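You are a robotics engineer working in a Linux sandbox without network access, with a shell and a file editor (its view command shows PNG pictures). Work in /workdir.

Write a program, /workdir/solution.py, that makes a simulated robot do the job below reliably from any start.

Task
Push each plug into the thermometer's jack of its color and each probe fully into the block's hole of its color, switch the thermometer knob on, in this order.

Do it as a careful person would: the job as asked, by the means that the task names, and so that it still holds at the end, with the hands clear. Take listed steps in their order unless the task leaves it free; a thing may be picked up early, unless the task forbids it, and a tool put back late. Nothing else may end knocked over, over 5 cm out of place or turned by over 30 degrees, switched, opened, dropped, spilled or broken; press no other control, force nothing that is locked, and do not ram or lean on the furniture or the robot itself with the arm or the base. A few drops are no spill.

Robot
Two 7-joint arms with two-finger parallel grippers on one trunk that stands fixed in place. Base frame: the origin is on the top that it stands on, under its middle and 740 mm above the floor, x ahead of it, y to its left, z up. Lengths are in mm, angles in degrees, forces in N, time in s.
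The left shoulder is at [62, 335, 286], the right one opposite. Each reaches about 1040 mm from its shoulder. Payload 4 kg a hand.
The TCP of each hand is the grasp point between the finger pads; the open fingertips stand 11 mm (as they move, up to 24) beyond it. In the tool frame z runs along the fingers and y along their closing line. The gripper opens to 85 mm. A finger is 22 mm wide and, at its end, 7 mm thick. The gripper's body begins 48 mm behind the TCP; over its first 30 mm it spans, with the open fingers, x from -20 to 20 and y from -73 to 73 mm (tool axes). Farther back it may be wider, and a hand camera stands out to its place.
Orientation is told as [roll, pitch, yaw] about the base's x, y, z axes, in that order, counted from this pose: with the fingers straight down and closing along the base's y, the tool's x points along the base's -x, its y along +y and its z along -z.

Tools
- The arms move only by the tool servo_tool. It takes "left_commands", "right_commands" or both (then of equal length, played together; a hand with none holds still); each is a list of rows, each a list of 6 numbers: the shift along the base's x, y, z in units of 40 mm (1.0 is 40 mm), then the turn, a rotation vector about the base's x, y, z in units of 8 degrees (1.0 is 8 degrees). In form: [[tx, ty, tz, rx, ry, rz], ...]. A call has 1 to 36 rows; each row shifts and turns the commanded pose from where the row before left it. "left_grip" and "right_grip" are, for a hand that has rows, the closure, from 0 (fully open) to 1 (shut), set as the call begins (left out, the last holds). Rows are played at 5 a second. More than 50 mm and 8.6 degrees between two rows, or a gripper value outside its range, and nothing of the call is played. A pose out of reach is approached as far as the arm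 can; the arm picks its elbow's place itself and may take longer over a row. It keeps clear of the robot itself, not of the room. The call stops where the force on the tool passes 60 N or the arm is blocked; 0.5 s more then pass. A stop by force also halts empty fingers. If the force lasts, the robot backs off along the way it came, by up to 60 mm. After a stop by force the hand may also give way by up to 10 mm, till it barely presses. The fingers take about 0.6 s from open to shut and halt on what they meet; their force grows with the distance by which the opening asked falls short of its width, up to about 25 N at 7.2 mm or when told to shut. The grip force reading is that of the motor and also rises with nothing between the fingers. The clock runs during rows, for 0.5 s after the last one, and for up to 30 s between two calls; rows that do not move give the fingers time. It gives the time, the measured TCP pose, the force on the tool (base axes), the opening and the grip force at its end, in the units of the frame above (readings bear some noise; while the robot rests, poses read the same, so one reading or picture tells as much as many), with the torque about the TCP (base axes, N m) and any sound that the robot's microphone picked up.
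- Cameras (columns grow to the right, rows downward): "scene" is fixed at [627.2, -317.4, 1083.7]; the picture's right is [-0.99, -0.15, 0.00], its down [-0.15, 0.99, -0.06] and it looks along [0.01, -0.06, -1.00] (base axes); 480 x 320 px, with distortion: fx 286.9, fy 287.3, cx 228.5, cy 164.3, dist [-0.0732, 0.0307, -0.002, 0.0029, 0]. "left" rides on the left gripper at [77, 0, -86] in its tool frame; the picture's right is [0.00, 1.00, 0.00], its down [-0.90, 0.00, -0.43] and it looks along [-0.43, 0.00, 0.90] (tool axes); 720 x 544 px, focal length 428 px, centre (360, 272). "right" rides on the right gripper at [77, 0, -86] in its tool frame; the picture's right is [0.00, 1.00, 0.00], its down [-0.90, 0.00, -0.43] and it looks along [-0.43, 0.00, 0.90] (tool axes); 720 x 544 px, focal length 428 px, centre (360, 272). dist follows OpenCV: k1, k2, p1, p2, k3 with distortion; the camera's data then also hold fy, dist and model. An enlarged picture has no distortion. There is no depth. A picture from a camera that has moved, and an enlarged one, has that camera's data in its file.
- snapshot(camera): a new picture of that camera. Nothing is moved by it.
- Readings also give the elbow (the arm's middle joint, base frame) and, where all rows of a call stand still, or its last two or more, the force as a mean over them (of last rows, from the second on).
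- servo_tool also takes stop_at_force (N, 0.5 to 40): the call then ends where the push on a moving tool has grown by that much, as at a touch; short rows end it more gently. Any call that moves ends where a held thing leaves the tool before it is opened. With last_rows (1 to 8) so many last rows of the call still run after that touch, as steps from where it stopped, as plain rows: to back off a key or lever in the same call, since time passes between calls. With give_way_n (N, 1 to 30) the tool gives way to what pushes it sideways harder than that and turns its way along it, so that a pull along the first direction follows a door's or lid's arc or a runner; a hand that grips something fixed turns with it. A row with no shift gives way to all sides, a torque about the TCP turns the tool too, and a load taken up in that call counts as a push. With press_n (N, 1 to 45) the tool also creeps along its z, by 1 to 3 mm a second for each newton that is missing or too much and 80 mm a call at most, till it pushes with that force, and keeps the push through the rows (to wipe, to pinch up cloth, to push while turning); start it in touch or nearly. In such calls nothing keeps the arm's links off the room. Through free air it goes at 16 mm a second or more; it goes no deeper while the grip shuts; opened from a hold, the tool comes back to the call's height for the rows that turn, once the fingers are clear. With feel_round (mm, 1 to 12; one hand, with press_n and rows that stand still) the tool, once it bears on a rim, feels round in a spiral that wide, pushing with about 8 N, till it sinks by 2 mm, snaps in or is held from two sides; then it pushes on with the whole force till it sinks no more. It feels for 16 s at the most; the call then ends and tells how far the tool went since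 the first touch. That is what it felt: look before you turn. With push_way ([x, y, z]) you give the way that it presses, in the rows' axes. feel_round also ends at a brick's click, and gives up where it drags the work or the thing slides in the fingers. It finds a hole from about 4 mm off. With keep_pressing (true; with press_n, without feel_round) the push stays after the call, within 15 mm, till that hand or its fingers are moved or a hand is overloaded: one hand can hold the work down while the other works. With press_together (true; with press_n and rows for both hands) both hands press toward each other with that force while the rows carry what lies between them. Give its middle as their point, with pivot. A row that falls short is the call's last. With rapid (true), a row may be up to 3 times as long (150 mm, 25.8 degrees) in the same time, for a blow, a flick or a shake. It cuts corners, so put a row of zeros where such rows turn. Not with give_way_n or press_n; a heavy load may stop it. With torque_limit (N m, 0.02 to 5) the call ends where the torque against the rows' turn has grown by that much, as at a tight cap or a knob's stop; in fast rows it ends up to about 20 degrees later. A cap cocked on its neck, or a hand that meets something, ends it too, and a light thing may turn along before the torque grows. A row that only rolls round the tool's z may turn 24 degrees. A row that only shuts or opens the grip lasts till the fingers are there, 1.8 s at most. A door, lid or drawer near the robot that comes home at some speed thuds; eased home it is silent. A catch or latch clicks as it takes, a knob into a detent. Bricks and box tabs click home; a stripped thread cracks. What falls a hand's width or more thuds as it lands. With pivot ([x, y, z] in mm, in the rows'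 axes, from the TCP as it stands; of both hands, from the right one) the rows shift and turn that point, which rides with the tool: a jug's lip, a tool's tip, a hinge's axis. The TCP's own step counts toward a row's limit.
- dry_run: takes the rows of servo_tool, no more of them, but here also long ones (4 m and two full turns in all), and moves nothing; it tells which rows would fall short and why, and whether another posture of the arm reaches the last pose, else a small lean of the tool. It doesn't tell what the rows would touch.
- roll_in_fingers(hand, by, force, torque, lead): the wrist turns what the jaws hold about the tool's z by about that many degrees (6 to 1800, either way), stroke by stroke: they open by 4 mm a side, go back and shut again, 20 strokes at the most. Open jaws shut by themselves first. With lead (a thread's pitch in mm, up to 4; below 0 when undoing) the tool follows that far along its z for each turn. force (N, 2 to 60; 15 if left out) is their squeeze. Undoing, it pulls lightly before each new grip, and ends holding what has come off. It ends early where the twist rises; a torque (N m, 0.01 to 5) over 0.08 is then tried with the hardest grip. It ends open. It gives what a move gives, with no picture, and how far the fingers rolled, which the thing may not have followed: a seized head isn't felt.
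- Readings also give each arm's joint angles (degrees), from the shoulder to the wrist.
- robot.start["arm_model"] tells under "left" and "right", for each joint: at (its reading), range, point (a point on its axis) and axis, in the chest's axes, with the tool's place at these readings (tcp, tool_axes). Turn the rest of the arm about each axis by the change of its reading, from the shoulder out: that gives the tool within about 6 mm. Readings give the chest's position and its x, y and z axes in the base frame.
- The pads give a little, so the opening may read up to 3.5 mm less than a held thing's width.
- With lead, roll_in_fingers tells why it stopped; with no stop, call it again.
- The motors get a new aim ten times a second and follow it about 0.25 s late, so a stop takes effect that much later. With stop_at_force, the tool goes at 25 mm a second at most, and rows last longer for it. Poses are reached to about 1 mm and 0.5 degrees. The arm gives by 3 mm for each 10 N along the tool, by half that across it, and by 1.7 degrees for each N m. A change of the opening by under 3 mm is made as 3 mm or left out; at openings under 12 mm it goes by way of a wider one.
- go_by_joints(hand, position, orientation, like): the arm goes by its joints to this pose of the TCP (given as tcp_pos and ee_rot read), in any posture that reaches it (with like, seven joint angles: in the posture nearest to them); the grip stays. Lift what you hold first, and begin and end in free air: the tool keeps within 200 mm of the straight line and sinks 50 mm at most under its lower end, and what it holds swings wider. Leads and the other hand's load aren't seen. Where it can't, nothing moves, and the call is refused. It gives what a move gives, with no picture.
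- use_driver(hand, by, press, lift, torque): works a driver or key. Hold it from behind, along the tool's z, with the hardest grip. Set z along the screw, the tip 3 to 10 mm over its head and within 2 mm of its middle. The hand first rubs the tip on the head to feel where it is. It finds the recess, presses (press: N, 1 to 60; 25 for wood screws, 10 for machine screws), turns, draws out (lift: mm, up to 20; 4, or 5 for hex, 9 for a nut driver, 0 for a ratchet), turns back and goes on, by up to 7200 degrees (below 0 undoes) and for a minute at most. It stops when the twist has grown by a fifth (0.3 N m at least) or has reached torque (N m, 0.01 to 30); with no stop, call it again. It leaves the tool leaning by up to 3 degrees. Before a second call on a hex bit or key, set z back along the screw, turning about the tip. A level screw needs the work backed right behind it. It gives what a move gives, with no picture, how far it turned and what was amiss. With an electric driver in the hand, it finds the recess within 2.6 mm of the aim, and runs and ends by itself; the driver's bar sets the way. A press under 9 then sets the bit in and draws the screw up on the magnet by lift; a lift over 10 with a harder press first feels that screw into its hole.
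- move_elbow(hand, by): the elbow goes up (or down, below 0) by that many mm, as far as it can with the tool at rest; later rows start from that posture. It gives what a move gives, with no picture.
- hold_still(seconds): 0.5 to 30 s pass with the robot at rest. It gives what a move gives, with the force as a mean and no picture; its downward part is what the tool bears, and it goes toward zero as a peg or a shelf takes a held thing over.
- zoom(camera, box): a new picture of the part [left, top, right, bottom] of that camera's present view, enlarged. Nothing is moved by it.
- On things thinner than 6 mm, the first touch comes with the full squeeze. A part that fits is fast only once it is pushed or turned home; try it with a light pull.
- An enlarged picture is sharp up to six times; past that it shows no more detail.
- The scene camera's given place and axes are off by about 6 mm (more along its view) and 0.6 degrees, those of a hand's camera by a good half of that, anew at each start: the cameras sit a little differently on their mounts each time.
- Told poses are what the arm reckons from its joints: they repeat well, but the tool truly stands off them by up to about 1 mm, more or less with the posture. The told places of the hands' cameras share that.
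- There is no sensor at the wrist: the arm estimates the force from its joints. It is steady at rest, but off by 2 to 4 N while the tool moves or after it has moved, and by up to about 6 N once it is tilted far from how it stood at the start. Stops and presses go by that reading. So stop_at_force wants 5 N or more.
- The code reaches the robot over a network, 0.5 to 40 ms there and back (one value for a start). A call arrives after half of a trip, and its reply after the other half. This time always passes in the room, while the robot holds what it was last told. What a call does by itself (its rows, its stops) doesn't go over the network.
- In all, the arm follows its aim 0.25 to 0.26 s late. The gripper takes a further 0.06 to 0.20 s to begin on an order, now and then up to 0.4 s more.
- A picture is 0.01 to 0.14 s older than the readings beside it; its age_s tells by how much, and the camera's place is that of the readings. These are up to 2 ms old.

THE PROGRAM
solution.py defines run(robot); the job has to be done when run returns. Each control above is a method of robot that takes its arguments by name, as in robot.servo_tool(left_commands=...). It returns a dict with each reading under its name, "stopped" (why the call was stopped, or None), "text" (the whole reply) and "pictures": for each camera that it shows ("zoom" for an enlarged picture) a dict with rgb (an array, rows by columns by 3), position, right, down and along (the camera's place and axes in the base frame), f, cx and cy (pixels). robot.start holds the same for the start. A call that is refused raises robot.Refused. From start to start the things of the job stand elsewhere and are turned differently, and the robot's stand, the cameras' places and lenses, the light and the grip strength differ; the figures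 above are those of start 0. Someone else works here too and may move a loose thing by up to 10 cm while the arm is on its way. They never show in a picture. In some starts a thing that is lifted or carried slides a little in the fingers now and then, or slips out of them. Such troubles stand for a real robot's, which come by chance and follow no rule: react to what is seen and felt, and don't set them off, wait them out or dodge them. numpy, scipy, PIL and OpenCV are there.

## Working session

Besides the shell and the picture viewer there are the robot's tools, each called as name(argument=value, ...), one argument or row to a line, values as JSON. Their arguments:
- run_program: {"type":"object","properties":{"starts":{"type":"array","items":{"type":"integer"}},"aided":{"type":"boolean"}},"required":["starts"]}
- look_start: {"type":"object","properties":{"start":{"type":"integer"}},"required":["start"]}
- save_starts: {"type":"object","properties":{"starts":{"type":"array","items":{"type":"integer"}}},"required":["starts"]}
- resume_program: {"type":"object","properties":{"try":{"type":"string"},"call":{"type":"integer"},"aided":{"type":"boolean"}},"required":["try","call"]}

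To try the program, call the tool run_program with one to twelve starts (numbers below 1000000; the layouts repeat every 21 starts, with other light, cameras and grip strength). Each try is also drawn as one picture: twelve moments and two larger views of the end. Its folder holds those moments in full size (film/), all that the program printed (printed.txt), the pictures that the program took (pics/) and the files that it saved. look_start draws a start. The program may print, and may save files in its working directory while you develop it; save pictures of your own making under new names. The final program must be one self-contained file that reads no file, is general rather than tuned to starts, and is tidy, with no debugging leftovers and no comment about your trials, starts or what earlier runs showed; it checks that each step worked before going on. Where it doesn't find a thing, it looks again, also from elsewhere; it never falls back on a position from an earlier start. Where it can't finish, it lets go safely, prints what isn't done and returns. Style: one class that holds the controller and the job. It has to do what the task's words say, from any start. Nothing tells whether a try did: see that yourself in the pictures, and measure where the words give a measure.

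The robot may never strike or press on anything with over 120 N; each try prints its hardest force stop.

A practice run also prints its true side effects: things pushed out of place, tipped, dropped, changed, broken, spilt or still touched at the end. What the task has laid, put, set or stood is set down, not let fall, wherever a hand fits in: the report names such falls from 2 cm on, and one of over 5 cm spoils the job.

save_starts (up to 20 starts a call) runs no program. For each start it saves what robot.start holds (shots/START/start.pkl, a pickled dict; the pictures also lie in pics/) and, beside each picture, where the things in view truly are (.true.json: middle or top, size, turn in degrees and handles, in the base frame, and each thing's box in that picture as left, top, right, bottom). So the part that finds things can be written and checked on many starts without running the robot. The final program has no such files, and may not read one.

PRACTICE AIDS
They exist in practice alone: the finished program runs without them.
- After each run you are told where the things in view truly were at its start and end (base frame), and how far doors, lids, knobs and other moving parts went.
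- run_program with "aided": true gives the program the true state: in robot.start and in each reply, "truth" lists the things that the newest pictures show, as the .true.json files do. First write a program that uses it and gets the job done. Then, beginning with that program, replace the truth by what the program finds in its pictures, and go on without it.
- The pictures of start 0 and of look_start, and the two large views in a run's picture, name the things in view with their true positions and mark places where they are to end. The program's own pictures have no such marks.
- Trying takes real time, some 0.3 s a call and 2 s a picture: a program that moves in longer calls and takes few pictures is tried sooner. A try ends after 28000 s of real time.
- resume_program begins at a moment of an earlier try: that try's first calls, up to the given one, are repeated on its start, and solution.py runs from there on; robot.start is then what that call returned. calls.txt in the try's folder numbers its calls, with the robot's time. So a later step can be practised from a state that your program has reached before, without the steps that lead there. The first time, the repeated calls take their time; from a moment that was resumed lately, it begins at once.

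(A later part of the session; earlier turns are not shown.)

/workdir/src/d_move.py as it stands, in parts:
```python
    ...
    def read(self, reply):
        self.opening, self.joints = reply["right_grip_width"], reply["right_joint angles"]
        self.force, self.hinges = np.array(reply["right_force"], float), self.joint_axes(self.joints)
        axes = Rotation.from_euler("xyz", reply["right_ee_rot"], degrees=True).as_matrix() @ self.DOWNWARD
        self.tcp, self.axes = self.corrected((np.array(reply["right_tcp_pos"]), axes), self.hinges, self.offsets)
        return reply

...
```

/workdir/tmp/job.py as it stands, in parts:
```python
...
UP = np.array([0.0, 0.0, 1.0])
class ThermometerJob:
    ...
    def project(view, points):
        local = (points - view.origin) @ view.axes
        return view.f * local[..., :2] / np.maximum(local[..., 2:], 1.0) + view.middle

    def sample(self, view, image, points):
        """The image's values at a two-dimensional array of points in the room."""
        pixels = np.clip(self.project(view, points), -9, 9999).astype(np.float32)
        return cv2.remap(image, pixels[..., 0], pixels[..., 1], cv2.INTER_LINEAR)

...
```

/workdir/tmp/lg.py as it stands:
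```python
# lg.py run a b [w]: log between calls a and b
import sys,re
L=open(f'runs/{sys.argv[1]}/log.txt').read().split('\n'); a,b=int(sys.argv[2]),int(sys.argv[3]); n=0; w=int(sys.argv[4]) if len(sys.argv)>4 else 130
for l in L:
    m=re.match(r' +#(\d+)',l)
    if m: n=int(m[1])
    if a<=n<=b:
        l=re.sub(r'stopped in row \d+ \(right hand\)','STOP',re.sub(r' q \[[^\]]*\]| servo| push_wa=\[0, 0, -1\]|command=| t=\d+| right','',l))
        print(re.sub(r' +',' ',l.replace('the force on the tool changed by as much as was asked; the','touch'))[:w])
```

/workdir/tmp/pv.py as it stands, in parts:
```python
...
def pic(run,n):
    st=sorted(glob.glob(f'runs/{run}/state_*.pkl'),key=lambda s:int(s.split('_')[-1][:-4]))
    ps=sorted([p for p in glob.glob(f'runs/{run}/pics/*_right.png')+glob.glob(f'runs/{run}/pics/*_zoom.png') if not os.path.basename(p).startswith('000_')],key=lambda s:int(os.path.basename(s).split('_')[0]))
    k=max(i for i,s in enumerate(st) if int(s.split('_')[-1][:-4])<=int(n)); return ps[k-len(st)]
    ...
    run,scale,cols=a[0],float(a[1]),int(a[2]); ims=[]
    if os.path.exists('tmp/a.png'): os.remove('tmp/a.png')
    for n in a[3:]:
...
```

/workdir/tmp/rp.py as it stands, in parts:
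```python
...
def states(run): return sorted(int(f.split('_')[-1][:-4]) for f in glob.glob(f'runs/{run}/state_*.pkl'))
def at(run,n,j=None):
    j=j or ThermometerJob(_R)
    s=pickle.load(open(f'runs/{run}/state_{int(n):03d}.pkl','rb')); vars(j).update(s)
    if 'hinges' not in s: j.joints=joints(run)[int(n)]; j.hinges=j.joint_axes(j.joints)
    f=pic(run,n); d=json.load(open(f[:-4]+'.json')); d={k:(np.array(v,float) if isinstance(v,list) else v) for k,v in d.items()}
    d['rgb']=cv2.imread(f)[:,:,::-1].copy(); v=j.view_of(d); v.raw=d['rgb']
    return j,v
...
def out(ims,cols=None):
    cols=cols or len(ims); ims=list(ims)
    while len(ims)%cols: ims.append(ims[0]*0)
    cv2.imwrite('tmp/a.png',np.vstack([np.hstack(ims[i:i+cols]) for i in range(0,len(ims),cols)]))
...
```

```bash
cd /workdir; export PYTHONPATH=$PYTHONPATH:tmp; cat > tmp/raw.py <<'E'
# raw.py scale cols run:n,n ...
import sys,cv2,numpy as np
from pv import pic
s,c=float(sys.argv[1]),int(sys.argv[2]); ims=[]
for a in sys.argv[3:]:
    r,ns=a.split(':')
    for n in ns.split(','):
        im=cv2.imread(pic(r,int(n))); im=(255*(im/255.)**0.75).astype(np.uint8); im=cv2.resize(im,(int(720*s),int(544*s)),interpolation=cv2.INTER_AREA); cv2.putText(im,f'{r[9:]}:{n}',(3,14),0,0.5,(0,255,255),1); ims.append(im)
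while len(ims)%c: ims.append(ims[0]*0)
cv2.imwrite('tmp/a.png',np.vstack([np.hstack(ims[i:i+c]) for i in range(0,len(ims),c)]))
E
python3 tmp/raw.py 0.55 4 037_start66:73,76 037_start75:77,80 037_start82:408,411 037_start66:121,124; grep -A7 '#71 ' runs/037_start66/log.txt | cut -c1-140;  python3 tmp/lg.py 037_start66 117 125 100; python3 tmp/lg.py 037_start75 280 290 100; python3 tmp/lg.py 037_start79 212 225 100
```

```text
    #71 t=143 servo command=14 [696.9 178.3 325.1] q [  8  10  15 108 -10  21   9] F [-0.5  0.6 -1.5] w 85.3 
    #72 t=146 servo command=11 [703.8 134.1 171.8] q [-20  33  -8  90 -12  49  67] F [-0.9  0.8  1.3] w 85.3 
    #73 snapshot right
< cord_near None
    #74 t=147 servo command=3 grip=0.0 [703.8 134.1 172.1] q [-20  33  -8  90 -12  49  67] F [-0.9  0.8  1.3] w 85.3 
> sweep (((green,plug)))
    #75 t=150 servo command=9 [626.   90.4 346. ] q [-29  11 -10  92 -20  68  70] F [-1.9  2.4 -0.9] w 85.3 
    #76 snapshot right
 #117 3 grip=0.71 [708. 96.5 97.5] F [-1. 4.6 -0. ] w 24.8 
< push_on_end 0.72
> install ((yellow,plug))
> clear_socket ((yellow,plug))
 #118 3 grip=0.0 [708. 96.5 97.4] F [-1. 4.5 -0. ] w 85.3 
> go_home ()
 #119 13 [715.2 155.5 325.4] F [-1.8 1.4 -0.2] w 85.3 
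 #120 11 [674.8 117.2 170.7] F [-1.8 2.5 2. ] w 85.3 
 #121 snapshot
< cord_near None
 #122 3 grip=0.0 [674.9 117.2 171.1] F [-1.8 2.5 2. ] w 85.3 
> sweep (((yellow,plug)))
 #123 8 [621.7 89.9 347. ] F [-0.1 1.5 -0.1] w 85.3 
 #124 snapshot
loose (<red plug c=[979.6 161.1 6. ] hd=91 sl=-0 m=0.07>,<red probe c=[935.4 155.2 7. ] hd=90 sl=-0 
> inspect ((yellow,plug))
 #125 14 [918.5 167.9 144.1] F [-1.1 1.8 0.4] w 85.3 
 #280 6 press_n=4.3 [635. 183.8 76.4] F [-0.5 0.4 5.5] w 7.6 
 #281 1 [635.5 183.6 79.3] F [ 0.1 -0.3 -3.8] w 7.6 
 #282 3 [636.5 139.1 98.6] F [-2. 1.8 -3.4] w 7.2 
 #283 3 grip=0.71 [635.6 139.4 98. ] F [-1.2 1.4 -0.9] w 25.1 
< push_on_end -0.39
> park ((red,probe))
 #284 3 grip=0.0 [635.7 139.3 97.9] F [-0.9 1.3 0.3] w 85.1 
> sweep (((red,probe)),2)
> go_home ()
 #285 14 [708. 166.8 326.4] F [-1.6 -0.3 -1.3] w 85.1 
 #286 11 [624.7 89.3 344.9] F [0.4 0.7 0.7] w 85.1 
 #287 snapshot
 #288 11 [881.2 65.1 301.7] F [-0.3 -0.5 1.3] w 85.1 
 #289 snapshot
loose (<red probe c=[929.4 116.1 7. ] hd=147 sl=-0 m=0.05>,<green probe c=[421.5 183. 7. ] hd=10 sl=
> inspect ((red,probe))
 #290 9 [929.8 45.2 144.5] F [-0.6 0.1 0.2] w 85.1 
 #212 11 [612.7 153.1 169.5] F [-0.4 0.1 1.4] w 84.8 
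 #213 snapshot
< cord_near purple
> turn_part ((purple,plug),-80)
 #214 3 grip=0.65 [612.8 153. 169.7] F [-0.4 0.1 1.4] w 30.1 
 #215 12 [791. 201.4 126.5] F [0.1 0. 1.6] w 30.1 
 #216 3 [790.4 201.4 88.1] F [-0.6 -0.3 0.9] w 30.1 
 #217 8 stop_at=6 [790.1 201. 64.8] F [-0.9 0.8 1.2] w 30.1 
 #218 4 grip=1.0 [790.3 201.2 66.2] F [-0.5 0.8 1.2] w 11.5 
 #219 16 [789.8 201.1 66.2] F [-0.8 -0.8 1.4] w 11.5 
 #220 3 grip=0.65 [790.8 200.6 65.7] F [-0.7 -0.2 1.9] w 29.5 
 #221 4 [790.9 200.7 135.7] F [-0.4 -0.1 0.1] w 29.5 
 #222 3 grip=0.0 [790.5 200.9 135.9] F [-0. -0.1 0.5] w 85.1 
 #223 10 [625.5 117.7 170. ] F [-0.3 0.4 1.3] w 85.1 
 #224 snapshot
< cord_near purple
> turn_part ((purple,plug),-80)
 #225 3 grip=0.65 [625.7 117.7 169.9] F [-0.3 0.5 1.2] w 30.4 
```

View /workdir/tmp/a.png

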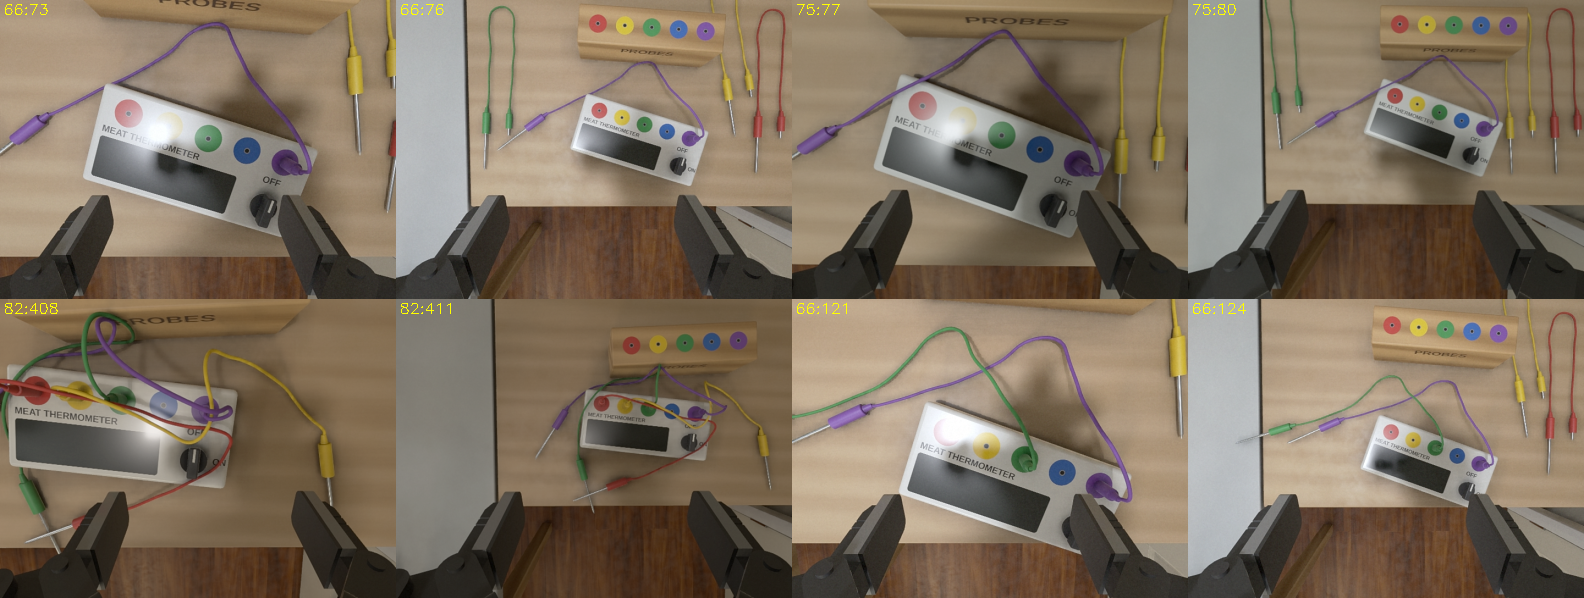

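```bash
cd /workdir; cat > tmp/t84.py <<'E'
import re,sys,glob
for f in sorted(glob.glob(f'runs/{sys.argv[1]}*/log.txt')):
    L=open(f).read().split('\n'); o=[]
    for i,l in enumerate(L):
        if l.startswith('> push_on_end'):
            k=next((k for k in range(i,len(L)) if L[k].startswith('< push_on_end') or L[k].startswith('!!')),None)
            c=[x for x in L[i:k] if ' w ' in x]; a=next((n for n,x in enumerate(c) if 'stop_at' in x),None)
            if a: o.append(l[17]+l.split(',')[1][1]+':'+'/'.join('%.0f'%float(re.search(r' w (\S+)',x)[1]) for x in c[a:a+5]))
    print(f[9:16],' '.join(o[:9]))
E
python3 tmp/t84.py 036; python3 tmp/t84.py 037; grep -B1 -A12 '^> push_on_end ((purple,plug' runs/036_start44/log.txt | cut -c1-170 | tail -8;  grep -B1 -A13 '^> push_on_end ((purple,plug' runs/037_start66/log.txt | cut -c1-170 | tail -9
```

```text
start44 ul:10/10/10/10/10 rl:10/10/10/10/10 el:10/10/10/9/9 el:10/10/10/10/10 ll:9/10/10/9/9 rr:10/10/10/10/10 rr:10/11/10/10/10 ur:10/10/10/10/10 er:10/10/10/10/10
start47 ul:9/10/10/10/9 ul:9/9/9/9/8 ul:10/10/10/9/9 ul:9/9/9/9/9 ul:9/9/9/9/9 ul:8/9/8/8/8 ul:9/9/9/9/9 ul:9/9/9/9/8 rl:9/9/9/9/9
start50 ul:9/9/9/9/9 ul:9/10/9/9/9 ul:9/9/9/9/9 ul:9/9/9/9/9 ul:9/9/9/9/9 ul:9/9/9/9/9 ul:9/9/9/9/9 ul:9/10/9/9/9 ul:9/9/9/9/9
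start52 ul:10/10/10/9/9 rl:10/10/10/10/10 el:10/10/10/10/10 el:10/10/10/10/10 ll:10/10/10/9/9 rr:10/10/10/10/10 ur:10/10/10/10/10 er:10/11/10/10/10 er:11/12/8/10/10
start53 ul:10/10/10/10/10 rl:10/10/10/10/10 el:9/10/9/9/9 el:9/10/10/10/10 ll:10/10/10/10/10 rr:10/10/10/10/10 ur:10/10/10/10/10 er:10/10/10/10/10 er:10/10/10/10/10
start55 ul:10/10/10/10/10 rl:10/10/10/10/10 el:10/10/10/10/10 el:10/10/10/10/10 ll:10/10/10/10/10 rr:10/10/10/10/10 ur:10/11/10/10/10 er:11/11/11/11/11 er:10/10/10/10/10
start56 ul:10/10/10/10/10 rl:10/10/10/10/10 el:9/10/10/9/9 el:9/10/10/9/9 ll:10/10/10/10/10 ul:10/10/8/7/9 rr:10/10/10/10/10 er:11/11/11/11/11 er:10/10/10/10/10
start57 ul:9/9/9/9/9 rl:9/9/9/9/9 el:9/9/9/9/9 el:10/10/10/10/10 ll:9/10/9/9/9 rr:10/10/10/10/10 ur:10/10/10/10/10 er:10/10/10/10/10 er:10/11/11/10/10
start59 ul:10/10/10/10/10 rl:10/10/10/10/10 el:10/10/10/10/10 el:10/10/10/10/10 ll:10/10/10/10/10 rr:10/11/10/10/10 ur:10/10/10/10/10 er:11/11/11/11/11 er:11/11/11/11/11
start60 ul:9/10/9/9/9 rl:9/9/9/9/9 el:9/9/9/9/9 el:9/9/9/9/9 ll:9/9/9/9/9 rr:10/10/10/10/10 ur:11/11/11/11/11 er:10/10/10/10/10 er:10/10/10/10/10
start61 ul:9/10/9/9/9 el:9/10/9/9/9 el:10/8/8/8/8 ll:9/9/9/9/9 rl:9/9/9/9/9 rr:10/10/10/10/10 ur:11/11/11/11/11 er:11/11/11/11/11 er:10/10/10/10/10
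start62 ul:10/10/12/17/17 ul:10/10/9/9/9 rl:10/10/8/8/9 el:10/10/8/8/10 el:10/10/10/10/10 ll:10/10/10/10/10 rr:10/11/10/10/10 rr:10/11/10/10/10 ur:10/10/11/10/10
start63 ul:10/10/10/10/10 rl:10/10/10/10/10 el:8/8/8/8/8 el:10/10/10/10/10 ll:10/10/10/10/10 rr:10/19/19/19/27 rr:11/11/10/11/11 ur:10/10/10/10/10 lr:10/10/10/10/10
start64 ul:9/9/9/9/9 rl:9/10/9/9/9 el:9/9/9/9/9 el:9/9/9/9/9 ll:9/9/9/9/9 rr:10/10/10/10/10 ur:10/10/10/10/10 lr:10/10/10/10/10 er:11/11/11/11/11
start66 ul:10/10/8/8/7 rl:10/8/8/8/5 el:10/10/10/9/9 el:10/10/8/8/8 ll:10/10/8/7/6 rr:10/11/11/10/10 ur:10/11/10/10/10 lr:10/11/10/10/10 er:11/11/10/10/11
start67 ul:9/9/9/9/9 rl:9/9/9/9/9 el:9/9/9/9/9 el:9/10/9/9/9 ll:9/10/9/9/9 rr:11/11/11/11/11 ur:10/19/19/19/27 ur:10/19/19/19/27 ur:10/19/19/19/27
start68 ul:9/10/9/9/9 rl:10/10/10/10/10 el:10/10/10/10/10 el:10/10/10/10/10
start69 ul:9/9/9/9/9 rl:9/9/9/9/9 el:9/9/9/9/9 el:9/9/9/9/9 ll:9/9/9/9/9 rr:10/10/10/10/10 ur:10/10/10/10/10 lr:12/19/19/19/27 lr:10/11/11/10/10
start70 ul:10/10/10/9/9 rl:9/10/9/9/9 el:9/9/9/9/9 el:9/10/10/9/9 ll:9/9/9/9/9 rr:10/10/10/10/10 ur:10/10/10/10/10 lr:10/10/10/10/10 er:10/11/11/10/10
start71 ul:9/10/9/9/9 rl:9/9/9/9/9 el:9/9/9/9/9 el:9/10/10/9/9 ll:9/10/9/9/9 rr:10/10/10/10/10 ur:10/19/19/19/27 ur:10/11/10/10/10 ur:10/11/10/10/10
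start72 ul:10/17/17/17/25 ul:9/10/9/9/10 ul:10/17/17/17/25 ul:10/10/10/10/10 ul:10/10/10/10/10 rl:10/10/10/10/10 el:10/10/10/10/10 el:10/10/10/10/10 ll:10/18/18/18/26
start75 ul:10/8/8/8/10 rl:10/10/10/10/10 el:10/10/10/10/10 el:10/10/8/8/7 ll:10/10/10/10/10 rr:10/11/11/10/10 lr:10/10/10/10/10 er:10/11/10/10/10 er:10/11/10/10/10
start79 ul:10/10/10/10/10 rl:10/10/10/10/10 el:10/10/10/10/10 el:9/9/9/9/9 ll:10/10/10/10/10 rr:10/10/10/10/10 ur:10/20/20/20/28 ur:10/20/20/20/28 ur:10/20/20/20/28
start82 ul:10/10/10/10/10 rl:9/17/17/17/25 rl:10/11/12/17/17 rl:10/10/10/10/10 el:10/10/10/10/10 el:10/10/10/10/10 ll:10/10/10/10/10 rr:10/20/20/20/28 rr:10/14/13/19/19
    #66 t=118 servo command=1 grip=0.89 [798.  156.6  84.1] q [-34  75  12  71  92 -94 -34] F [ 1.  -0.3  0.5] w 9.8 
    #67 t=120 servo command=3 [790.4 191.1  84.4] q [-31  75  11  72  90 -91 -34] F [2.6 0.1 2.3] w 9.8 
    #68 t=120 servo command=2 [791.6 191.3  84.4] q [-31  75  11  72  90 -91 -34] F [1.1 1.2 1.4] w 9.8 
    #69 t=122 servo command=6 stop_at=6 [791.6 191.   76.2] q [-31  76  11  71  90 -91 -33] F [ 0.7 -0.1  3.9] w 9.8 stopped in row 6 (right hand): the force on the tool 
    #70 t=125 servo command=12 press_n=10 push_wa=[0, 0, -1] [792.  191.2  75.9] q [-31  76  11  70  90 -91 -34] F [ 1.5 -0.2  9.2] w 9.8 
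    #71 t=127 servo command=6 press_n=4 push_wa=[0, 0, -1] [792.  190.9  76.6] q [-31  76  11  70  90 -91 -34] F [2.2 0.7 5.1] w 9.8 
    #72 t=128 servo command=1 [791.9 191.   81.9] q [-31  75  11  71  90 -91 -34] F [2.6 0.6 1.1] w 9.8 
    #73 t=129 servo command=3 [801.4 147.3  99.6] q [-35  74  12  71  93 -94 -35] F [1.3 1.  1. ] w 9.8 
    #62 t=127 servo command=1 grip=0.89 [793.2 127.6  84.6] q [-72  92 -63  78 -16  47 118] F [-0.4  5.4  1.7] w 10.1 
    #63 t=128 servo command=3 [789.3 162.   84.1] q [-69  93 -64  78 -16  43 118] F [-1.1  3.6 -0.5] w 10.1 
    #64 t=130 servo command=4 stop_at=6 [789.3 162.4  76.1] q [-69  94 -64  78 -16  43 118] F [-1.8  4.1  3.1] w 10.1 stopped in row 4 (right hand): the force on the tool
    #65 t=132 servo command=12 press_n=8.5 push_wa=[0, 0, -1] [789.4 162.5  75.7] q [-69  94 -64  78 -16  43 119] F [-2.3  3.7  7.7] w 10.4 
    #66 t=134 servo command=6 press_n=2.5 push_wa=[0, 0, -1] [789.3 161.9  76.5] q [-69  94 -64  78 -16  43 118] F [-1.7  4.9  4. ] w 7.6 
    #67 t=135 servo command=1 [788.9 161.6  80.7] q [-69  93 -64  78 -16  43 118] F [-2.6  3.6 -3.5] w 7.6 
    #68 t=136 servo command=3 [794.2 118.4 100.4] q [-74  91 -63  79 -16  47 117] F [-2.1  3.7 -4.2] w 7.2 
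    #69 t=137 servo command=3 grip=0.71 [794.2 118.4 100.4] q [-74  91 -63  79 -16  47 117] F [-1.6  4.4 -1.5] w 25.2 
< push_on_end -0.01
```

```bash
cd /workdir; export PYTHONPATH=$PYTHONPATH:tmp; cat > tmp/t85.py <<'E'
# failed picks
import re,sys
for run in sys.argv[1:]:
    L=open(f'runs/{run}/log.txt').read().split('\n')
    for i,l in enumerate(L):
        if l.startswith('> pick'):
            c=L[i+1:i+12]; k=next(n for n,x in enumerate(c) if 'grip=1.0' in x); bad=any(x.startswith('!!') for x in c[:k+4])
            n=[re.match(r' +#(\d+) snap',x) for x in L[i-8:i]]; n=[x[1] for x in n if x]
            cost=[x for x in L[i-14:i] if x.startswith('< choose_grip <')]
            g=re.search(r'<grip (\S+) (\S+) (\S+)',l)
            if bad or int(g[3])>15: print(run[9:],n,'BAD' if bad else 'ok',re.sub(r' +',' ',l[7:-9]),cost and cost[-1].split()[-1],'w',re.search(r' w (\S+)',c[k])[1])
E
python3 tmp/t85.py $(ls runs | grep 037_)
```

```text
66 ['458'] BAD (<green probe c=[428.4 150.9 6.9] hd=9 sl=0 m=0.12>,<grip 33 0 7 r0  32> w 16.9
66 ['635'] BAD (<yellow probe c=[602.1 133.6 6.9] hd=20 sl=0 m=0.09>,<grip 20 0 -48 r0  54> w 0.0
66 ['653'] BAD (<yellow probe c=[603.2 132.6 6.9] hd=19 sl=0 m=0.10>,<grip 20 0 -62 r0  60> w 0.0
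66 ['671'] BAD (<red probe c=[589. 143. 7.] hd=19 sl=0 m=0.19>,<grip 28 -20 -7 r0  136> w 0.0
66 ['691'] BAD (<red probe c=[583.1 152.8 6.9] hd=19 sl=0 m=0.13>,<grip 33 0 -7 r0  110> w 0.0
69 ['310'] BAD (<yellow probe c=[838. 175.2 7. ] hd=83 sl=0 m=0.15>,<grip 0 0 52 r0  78> w 0.8
69 ['326'] BAD (<yellow probe c=[838.2 174.9 7. ] hd=84 sl=-0 m=0.15>,<grip 0 0 60 r0  82> w 0.8
69 ['928'] BAD (<yellow probe c=[839.3 175.6 7. ] hd=89 sl=0 m=0.16>,<grip 0 0 60 r0  80> w 1.7
69 ['947'] BAD (<yellow probe c=[842.8 177.2 6.9] hd=97 sl=0 m=0.21>,<grip 0 0 60 r0  80> w 1.7
69 ['1020'] BAD (<yellow probe c=[844.8 180. 6.9] hd=98 sl=0 m=0.20>,<grip 0 0 52 r0  76> w 1.1
69 ['1038'] BAD (<yellow probe c=[845.4 179.7 6.9] hd=98 sl=0 m=0.20>,<grip 0 0 60 r0  79> w 1.7
79 ['312'] BAD (<yellow probe c=[719.2 75. 7. ] hd=0 sl=-0 m=0.39>,<grip 20 0 9 r12  60> w 2.9
```

```bash
cd /workdir; export PYTHONPATH=$PYTHONPATH:tmp; python3 tmp/raw.py 0.55 4 037_start66:456,633,669,689 037_start69:308,310,926,945 037_start79:310,312 037_start68:325,328; python3 tmp/lg.py 037_start69 308 318 130; python3 tmp/lg.py 037_start69 928 942 130
```

```text
 #308 3 grip=0.47 [837.9 103.3 142.7] F [ 2.7 -1.1 0.7] w 45.1 
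 #309 10 [843.5 224.9 77.6] F [ 3. 1.3 -1.4] w 45.1 
 #310 snapshot
< hover <yellow probe c=[838. 175.2 7. ] hd=83 sl=0 m=0.15>
 truth [833.7 145. 7. ] hd 264.0 tilt 90 err [ 1. 0.4 -0.1]
> pick (<yellow probe c=[838. 175.2 7. ] hd=83 sl=0 m=0.15>,<grip 0 0 52 r0 cost -1>)
 #311 3 grip=0.74 [843.4 225. 78.1] F [ 1.5 1. -0.9] w 22.1 
 #312 3 [843.4 225.9 39.6] F [ 2.5 -0.5 1.2] w 22.1 
 #313 7 stop_at=6 [843.7 225.7 22.7] F [ 1.9 -0.8 3.4] w 22.1 
 #314 4 grip=1.0 [843.7 226.7 22.8] F [ 1.3 -0.6 5.5] w 0.8 
 #315 3 grip=0.74 [843.4 226.6 22.8] F [ 2.7 -1. 1.1] w 22.1 
 #316 3 [843.5 225.1 75.2] F [ 4. -0.8 0.4] w 22.1 
!! pick the fingers did not close on it alone
> park ((yellow,probe))
 #317 3 grip=0.0 [843.7 225.3 74.8] F [ 2.5 -0.2 1.5] w 85.1 
> sweep (((yellow,probe)),2)
 #318 14 [623.5 87.8 344.4] F [ 0.5 -1.3 1.5] w 85.1 
 #928 snapshot
< hover <yellow probe c=[839.3 175.6 7. ] hd=89 sl=0 m=0.16>
 truth [839.3 145. 7. ] hd 270.0 tilt 90 err [-0.5 0.6 -0.1]
> pick (<yellow probe c=[839.3 175.6 7. ] hd=89 sl=0 m=0.16>,<grip 0 0 60 r0 cost -1>)
 #929 3 grip=0.74 [839.5 233.5 77.8] F [ 1.2 -1.3 0.7] w 22.1 
 #930 3 [838.8 234.3 38.3] F [ 1.3 -0.6 1.7] w 22.1 
 #931 2 [839.9 234.6 39.3] F [ 1.3 -0.9 2.2] w 22.1 
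 #932 7 stop_at=6 [840.2 234.5 22.7] F [ 0.1 -2.3 5.8] w 22.1 
 #933 4 grip=1.0 [840.4 234.8 22.8] F [ 1.2 -0.3 5.7] w 1.7 
 #934 4 [840.1 234.1 65.4] F [ 0.6 0. -0.3] w 1.7 
!! pick it slipped from the fingers
> install ((yellow,probe))
> clear_socket ((yellow,probe))
 #935 3 grip=0.0 [840.4 234.4 65.4] F [ 0.8 -1.6 0.3] w 85.1 
 #936 13 [655.3 212.2 214.8] F [ 2. -1.6 0.6] w 85.1 
 #937 snapshot
< cord_near None
 #938 3 grip=0.0 [655.3 212.2 214.5] F [ 2.1 -1.7 0.6] w 85.1 
> sweep (((yellow,probe)))
 #939 8 [622.9 87. 344.1] F [ 1. -1.9 2.2] w 85.1 
 #940 snapshot
 #941 11 [876.5 62.2 301.3] F [ 2.2 -1.3 3.1] w 85.1 
 #942 snapshot
loose (<red probe c=[484.3 134.7 7. ] hd=8 sl=0 m=0.05>,<yellow probe c=[842.4 177.9 7. ] hd=99 sl=-0 m=0.08>)
> inspect ((yellow,probe))
```

View /workdir/tmp/a.png

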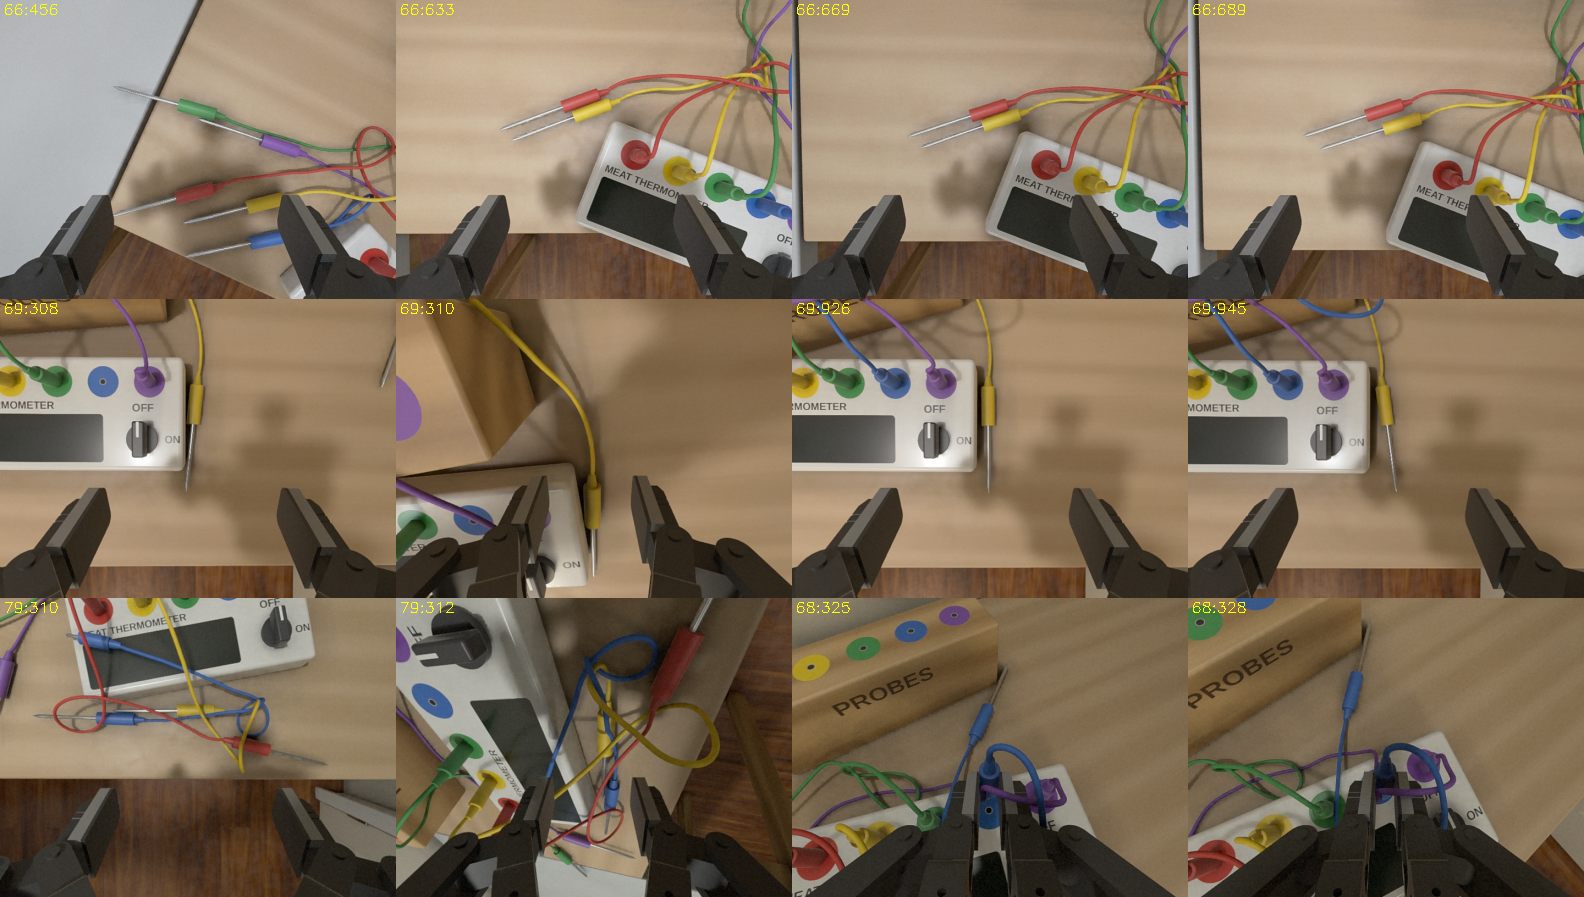

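```bash
cd /workdir; export PYTHONPATH=$PYTHONPATH:tmp; python3 tmp/ev2.py 037_start79 | cut -c1-260 | head -14; python3 -c "
from rp import *
print([n for n in states('037_start79') if n<420])"; python3 tmp/lg.py 037_start79 200 212 110; python3 tmp/raw.py 0.45 5 037_start79:18,148,160,172,184,213,224,238,262,282,288,290,298,307,310
```

```text
037_start79 
18 purple plug 34 lay(704,70,150) 48 seat feel 61 < enter False 61 draw_out snap out=0 felt=0.2 
95 green plug 113 seat feel snap out=1.5 felt=-0.0 
144 yellow plug 164 lay(757,70,30) 177 seat snap out=1.5 felt=0.2 
208 red plug 213 turn(purple,-80) 224 turn(purple,-80) 245 seat feel snap out=-2 out=-1 felt=0.2 
281 red probe park 299 lay(773,47,166) 
302 yellow probe park 318 !! pick the fingers did not close on it alone 
318 yellow probe park 325 examine 
329 blue plug 345 seat 359 brush 371 brush feel out=None 393 draw_out 407 !! touch_top its tip does not meet the socket 407 !! lay_down there is no free spot to lay it down 
412 blue plug 430 examine 446 seat snap out=7.5 out=0.5 felt=0.4 
483 blue probe park 535 examine 540 !! inspect it is not to be seen 
540 blue probe park 589 examine 595 !! inspect it is not to be seen 595 check_row out=0.5 out=-2 out=-1.5 out=-1.5 out=-0.5 
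598 green probe 613 seat arch1 pt=-0.8,-1.9 snap out=1 felt=0.5 
646 purple probe 663 seat arch-1 pt=0.3,-0.1 snap out=0 felt=Non out=0.5 felt=Non out=0.5 713 draw_out out=13.5 733 draw_out out=28 754 draw_out pop out=42 774 draw_out 782 seat arch-1 794 brush pt=0.2,-0.8 snap out=0 felt=Non out=0.5 felt=Non out=0 847 draw_o
[3, 5, 7, 9, 11, 15, 18, 21, 24, 27, 39, 42, 51, 53, 55, 66, 68, 70, 87, 99, 102, 104, 107, 115, 117, 136, 148, 151, 153, 156, 169, 172, 179, 181, 200, 213, 224, 235, 237, 240, 247, 249, 267, 270, 273, 285, 287, 289, 292, 305, 307, 309, 312, 321, 323, 325, 327, 329, 332, 335, 337, 340, 347, 349, 351, 353, 365, 377, 393, 403, 405, 415, 418]
 #200 snapshot
< standing_out 1.50
 #201 1 grip=0.89 [665.9 156.2 84.5] F [-1.3 -0.4 -2.2] w 9.5 
 #202 3 [657.8 190. 84.2] F [-0.6 -3.1 -2. ] w 9.5 
 #203 4 stop_at=6 [658.1 190. 76.6] F [-0.6 -1.3 0. ] w 10.1 STOP: touch 
 #204 12 press_n=7.0 [658. 190.1 76.2] F [-1.3 -1.6 6.5] w 10.4 
 #205 6 press_n=1.0 [658. 190.1 76.4] F [-1.3 -1.3 2. ] w 10.1 
 #206 1 [657.9 190.2 78.9] F [-0.9 -2.1 -6.3] w 9.5 
 #207 3 [667.9 146.4 97.7] F [ 0.6 -0.1 -5.8] w 9.5 
 #208 3 grip=0.71 [667.6 147. 96.8] F [ 0. -0.3 -5.3] w 24.5 
< push_on_end 0.22
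> install ((red,plug))
> clear_socket ((red,plug))
 #209 3 grip=0.0 [667.2 146.9 97.1] F [ 0.2 -0.3 -2.6] w 85.1 
> go_home ()
 #210 15 [682.1 195.2 327.8] F [ 0.9 -1.4 0.7] w 85.1 
 #211 2 [680.9 194.7 325.2] F [ 1.1 -0.4 1.6] w 84.8 
 #212 11 [612.7 153.1 169.5] F [-0.4 0.1 1.4] w 84.8 
```

View /workdir/tmp/a.png

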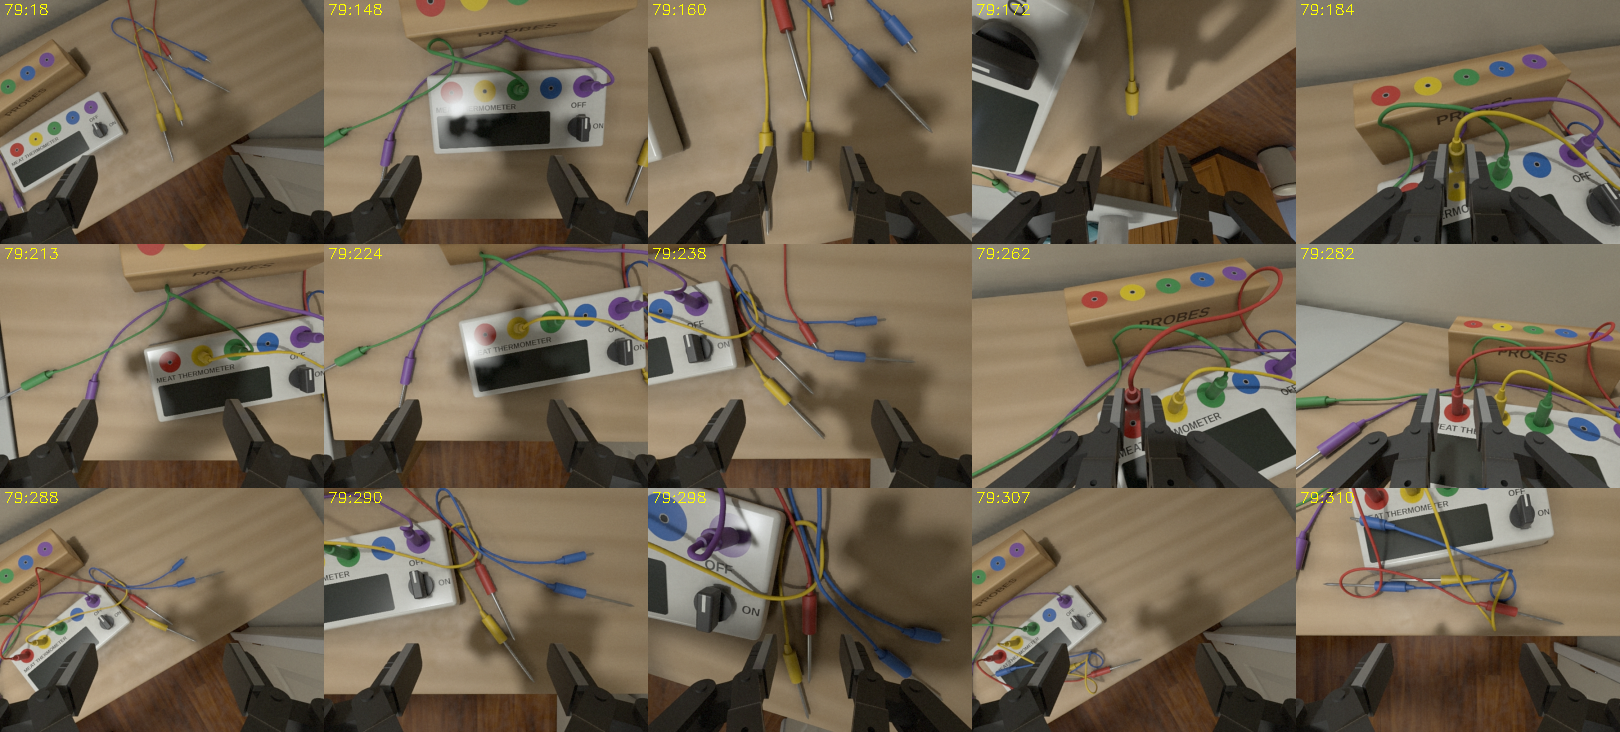

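```bash
cd /workdir; export PYTHONPATH=$PYTHONPATH:tmp; python3 -c "
from rp import *
print([n for n in states('037_start68') if 250<n<420])"; python3 tmp/lg.py 037_start68 310 326 110; python3 tmp/raw.py 0.45 5 037_start68:15,260,265,280,285,287,301,304,306,308,310,323,325,327,380
```

```text
[260, 262, 264, 267, 280, 282, 284, 287, 300, 303, 305, 307, 310, 313, 316, 323, 325, 327, 339, 353, 369, 378, 380, 382, 409, 416, 418]
 #310 snapshot
< hover <blue plug c=[817.2 236.6 16.5] hd=-109 sl=19 m=0.35>
 truth [818.1 238.3 13. ] hd 63.0 tilt 62 err [-0.4 0.1 2.9]
< choose_grip <grip 33 20 6 r0 cost 105>
> hover (<blue plug c=[817.2 236.6 16.5] hd=-109 sl=19 m=0.35>,<view 307>,<grip 33 20 6 r0 cost 105>)
 #311 3 grip=0.47 [810.3 233.6 83.4] F [-1. 1.5 1. ] w 45.2 
 #312 31 [817.3 230.4 94.5] F [0.1 1.2 1.3] w 45.2 
 #313 snapshot
< hover <blue plug c=[817.3 237.5 16.1] hd=-108 sl=34 m=0.23>
 truth [818.1 238.3 13. ] hd 63.0 tilt 62 err [-0.3 0.8 1.9]
< choose_grip <grip 38 10 6 r0 cost 125>
> hover (<blue plug c=[817.3 237.5 16.1] hd=-108 sl=34 m=0.23>,<view 307>,<grip 38 10 6 r0 cost 125>)
 #314 3 grip=0.47 [817.3 230.4 94.8] F [0.1 1.2 1.3] w 45.2 
 #315 9 [819.1 236.9 96.1] F [-0.4 1.6 0.1] w 45.2 
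 #316 snapshot
< hover <blue plug c=[817.3 237.2 16.1] hd=-109 sl=34 m=0.13>
 truth [818.1 238.3 13. ] hd 63.0 tilt 62 err [-0.3 0.4 1.9]
> pick (<blue plug c=[817.3 237.2 16.1] hd=-109 sl=34 m=0.13>,<grip 38 10 6 r0 cost -1>)
 #317 3 grip=0.69 [819.1 237. 96. ] F [-0.5 1.3 -0.1] w 26.4 
 #318 3 [817.9 236.7 57.3] F [0. 2.8 0.3] w 26.4 
 #319 7 stop_at=6 [818.8 236.2 38.7] F [0.6 0.3 1.6] w 26.4 
 #320 4 grip=1.0 [818.8 236.5 39.9] F [0.3 0.3 2.2] w 12.0 
 #321 4 [818.8 236.2 83.9] F [-0.4 1.9 -0.6] w 12.0 
> seat ()
 #322 28 [717.8 83.4 130.6] F [ 1.6 3.1 -1.3] w 12.0 
 #323 snapshot
 #324 7 [731.9 128.3 100.2] F [-1.5 1.1 2.4] w 12.0 
 #325 snapshot
< find_hole [739. 141. 34.]
< fit_held <blue plug c=[743.9 151.6 86.5] hd=-99 sl=76 m=34.56>
 truth [742.5 147.1 83. ] hd 221.0 tilt 7 err [1.5 5. 1.5]
 #326 6 [726.8 127. 104.4] F [1. 0.5 0. ] w 12.0 
```

View /workdir/tmp/a.png

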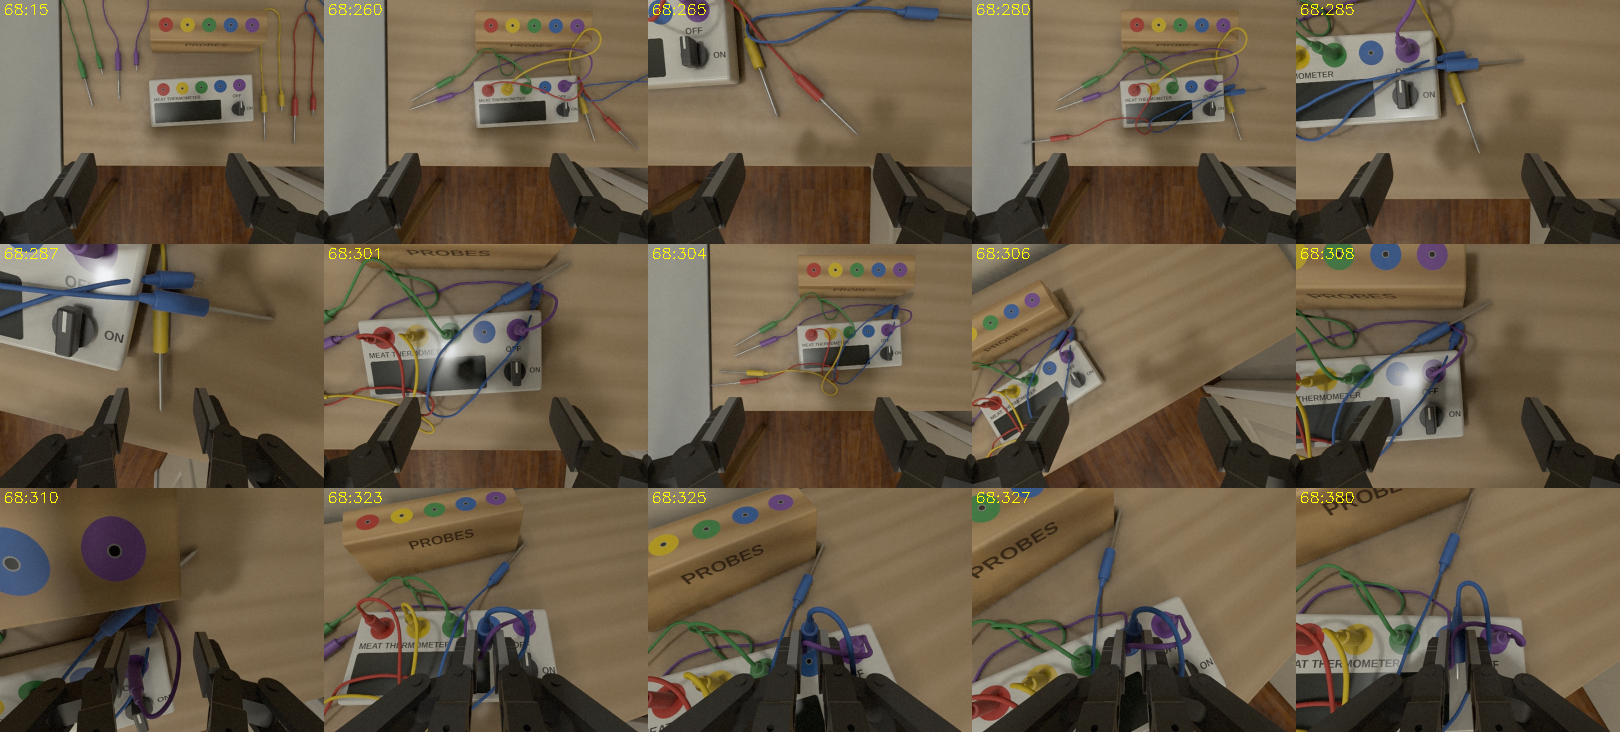

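```bash
cd /workdir; export PYTHONPATH=$PYTHONPATH:tmp; cat > tmp/t86.py <<'E'
from rp import *
ims=[]; seen=set()
for run in sorted(glob.glob('runs/03[67]*'),reverse=True):
    run=run[5:]; k=int(run[9:])%21
    if k in seen: continue
    L=open(f'runs/{run}/log.txt').read().split('\n'); i=next(i for i,l in enumerate(L) if l.startswith('< lead_order'))
    ns=[int(re.match(r' +#(\d+)',x)[1]) for x in L[:i] if 'snapshot' in x]; a=next(i for i,l in enumerate(L) if l.startswith('> sweep'))
    n=[int(re.match(r' +#(\d+)',x)[1]) for x in L[a:i] if 'snapshot' in x][1]
    seen.add(k); j,v=at(run,n)
    u,w=np.meshgrid(np.arange(810,1130,1/.72),np.arange(400,60,-1/.72))
    im=cv2.convertScaleAbs(j.sample(v,v.raw,u[...,None]*U+w[...,None]*V+2*UP)[:,:,::-1].copy(),alpha=1.45); cv2.putText(im,f'{k}:{run[9:]} '+''.join(c[0] for c in re.findall(r'\w+',L[i][12:])),(3,12),0,0.45,(0,255,255),1); ims.append((k,im))
out([i for _,i in sorted(ims,key=lambda e:e[0])],7)
E
python3 tmp/t86.py
```

```text
(no output)
```

View /workdir/tmp/a.png

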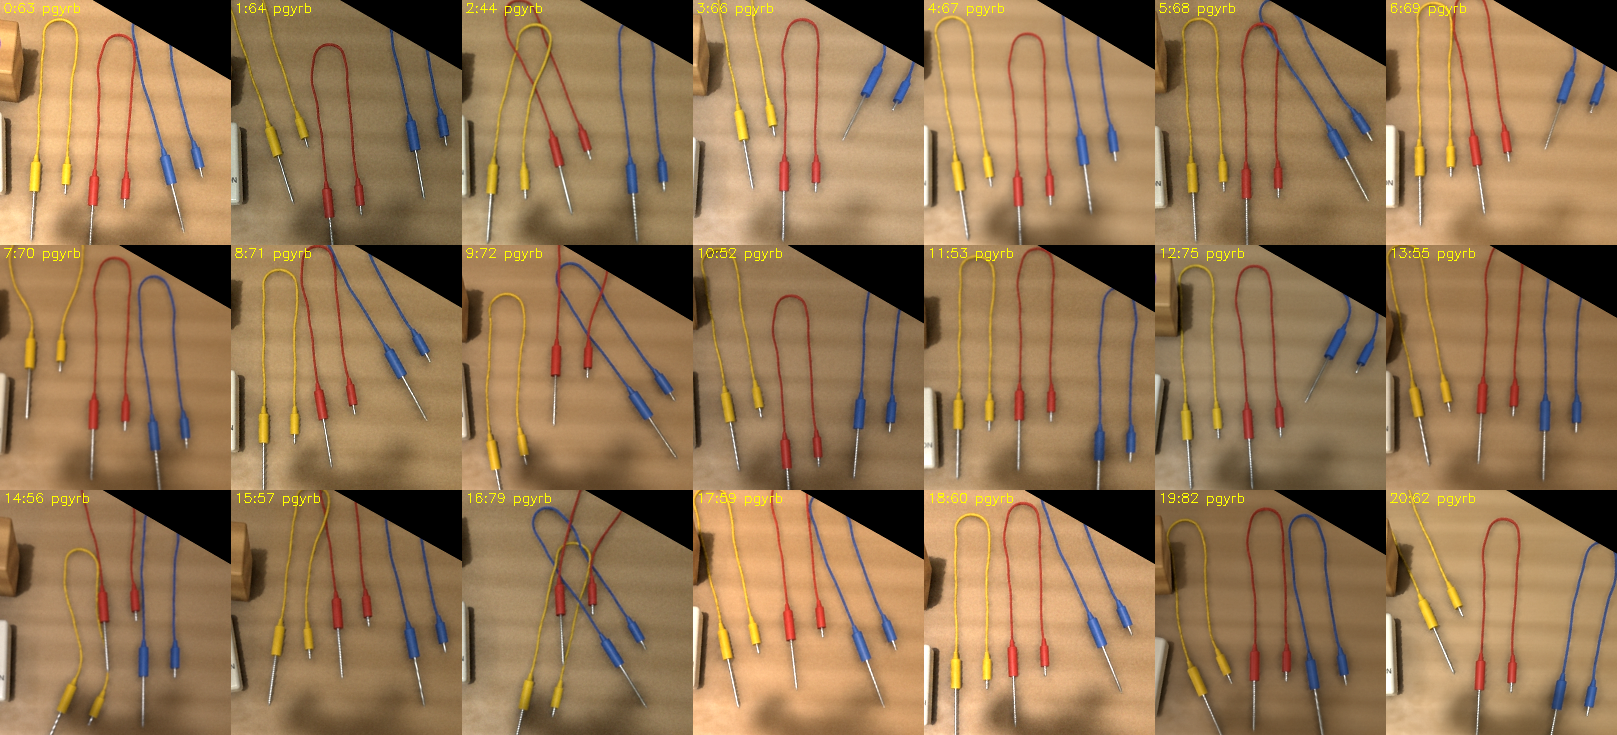

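```bash
cd /workdir; export PYTHONPATH=$PYTHONPATH:tmp; cat > tmp/t87.py <<'E'
from rp import *
ims=[]
for run,u0,w0 in (('036_start44',850,280),('037_start68',900,290),('037_start72',910,250),('037_start79',890,250)):
    L=open(f'runs/{run}/log.txt').read().split('\n'); i=next(i for i,l in enumerate(L) if l.startswith('< lead_order')); a=next(i for i,l in enumerate(L) if l.startswith('> sweep'))
    n=[int(re.match(r' +#(\d+)',x)[1]) for x in L[a:i] if 'snapshot' in x][1]
    j,v=at(run,n)
    u,w=np.meshgrid(np.arange(u0,u0+120,1/3.3),np.arange(w0+140,w0,-1/3.3)); px=j.project(v,u[...,None]*U+w[...,None]*V+2*UP).astype(np.float32)
    ims.append(cv2.convertScaleAbs(cv2.remap(v.raw,px[...,0],px[...,1],cv2.INTER_CUBIC)[:,:,::-1].copy(),alpha=1.7))
out(ims)
E
python3 tmp/t87.py
```

```text
(no output)
```

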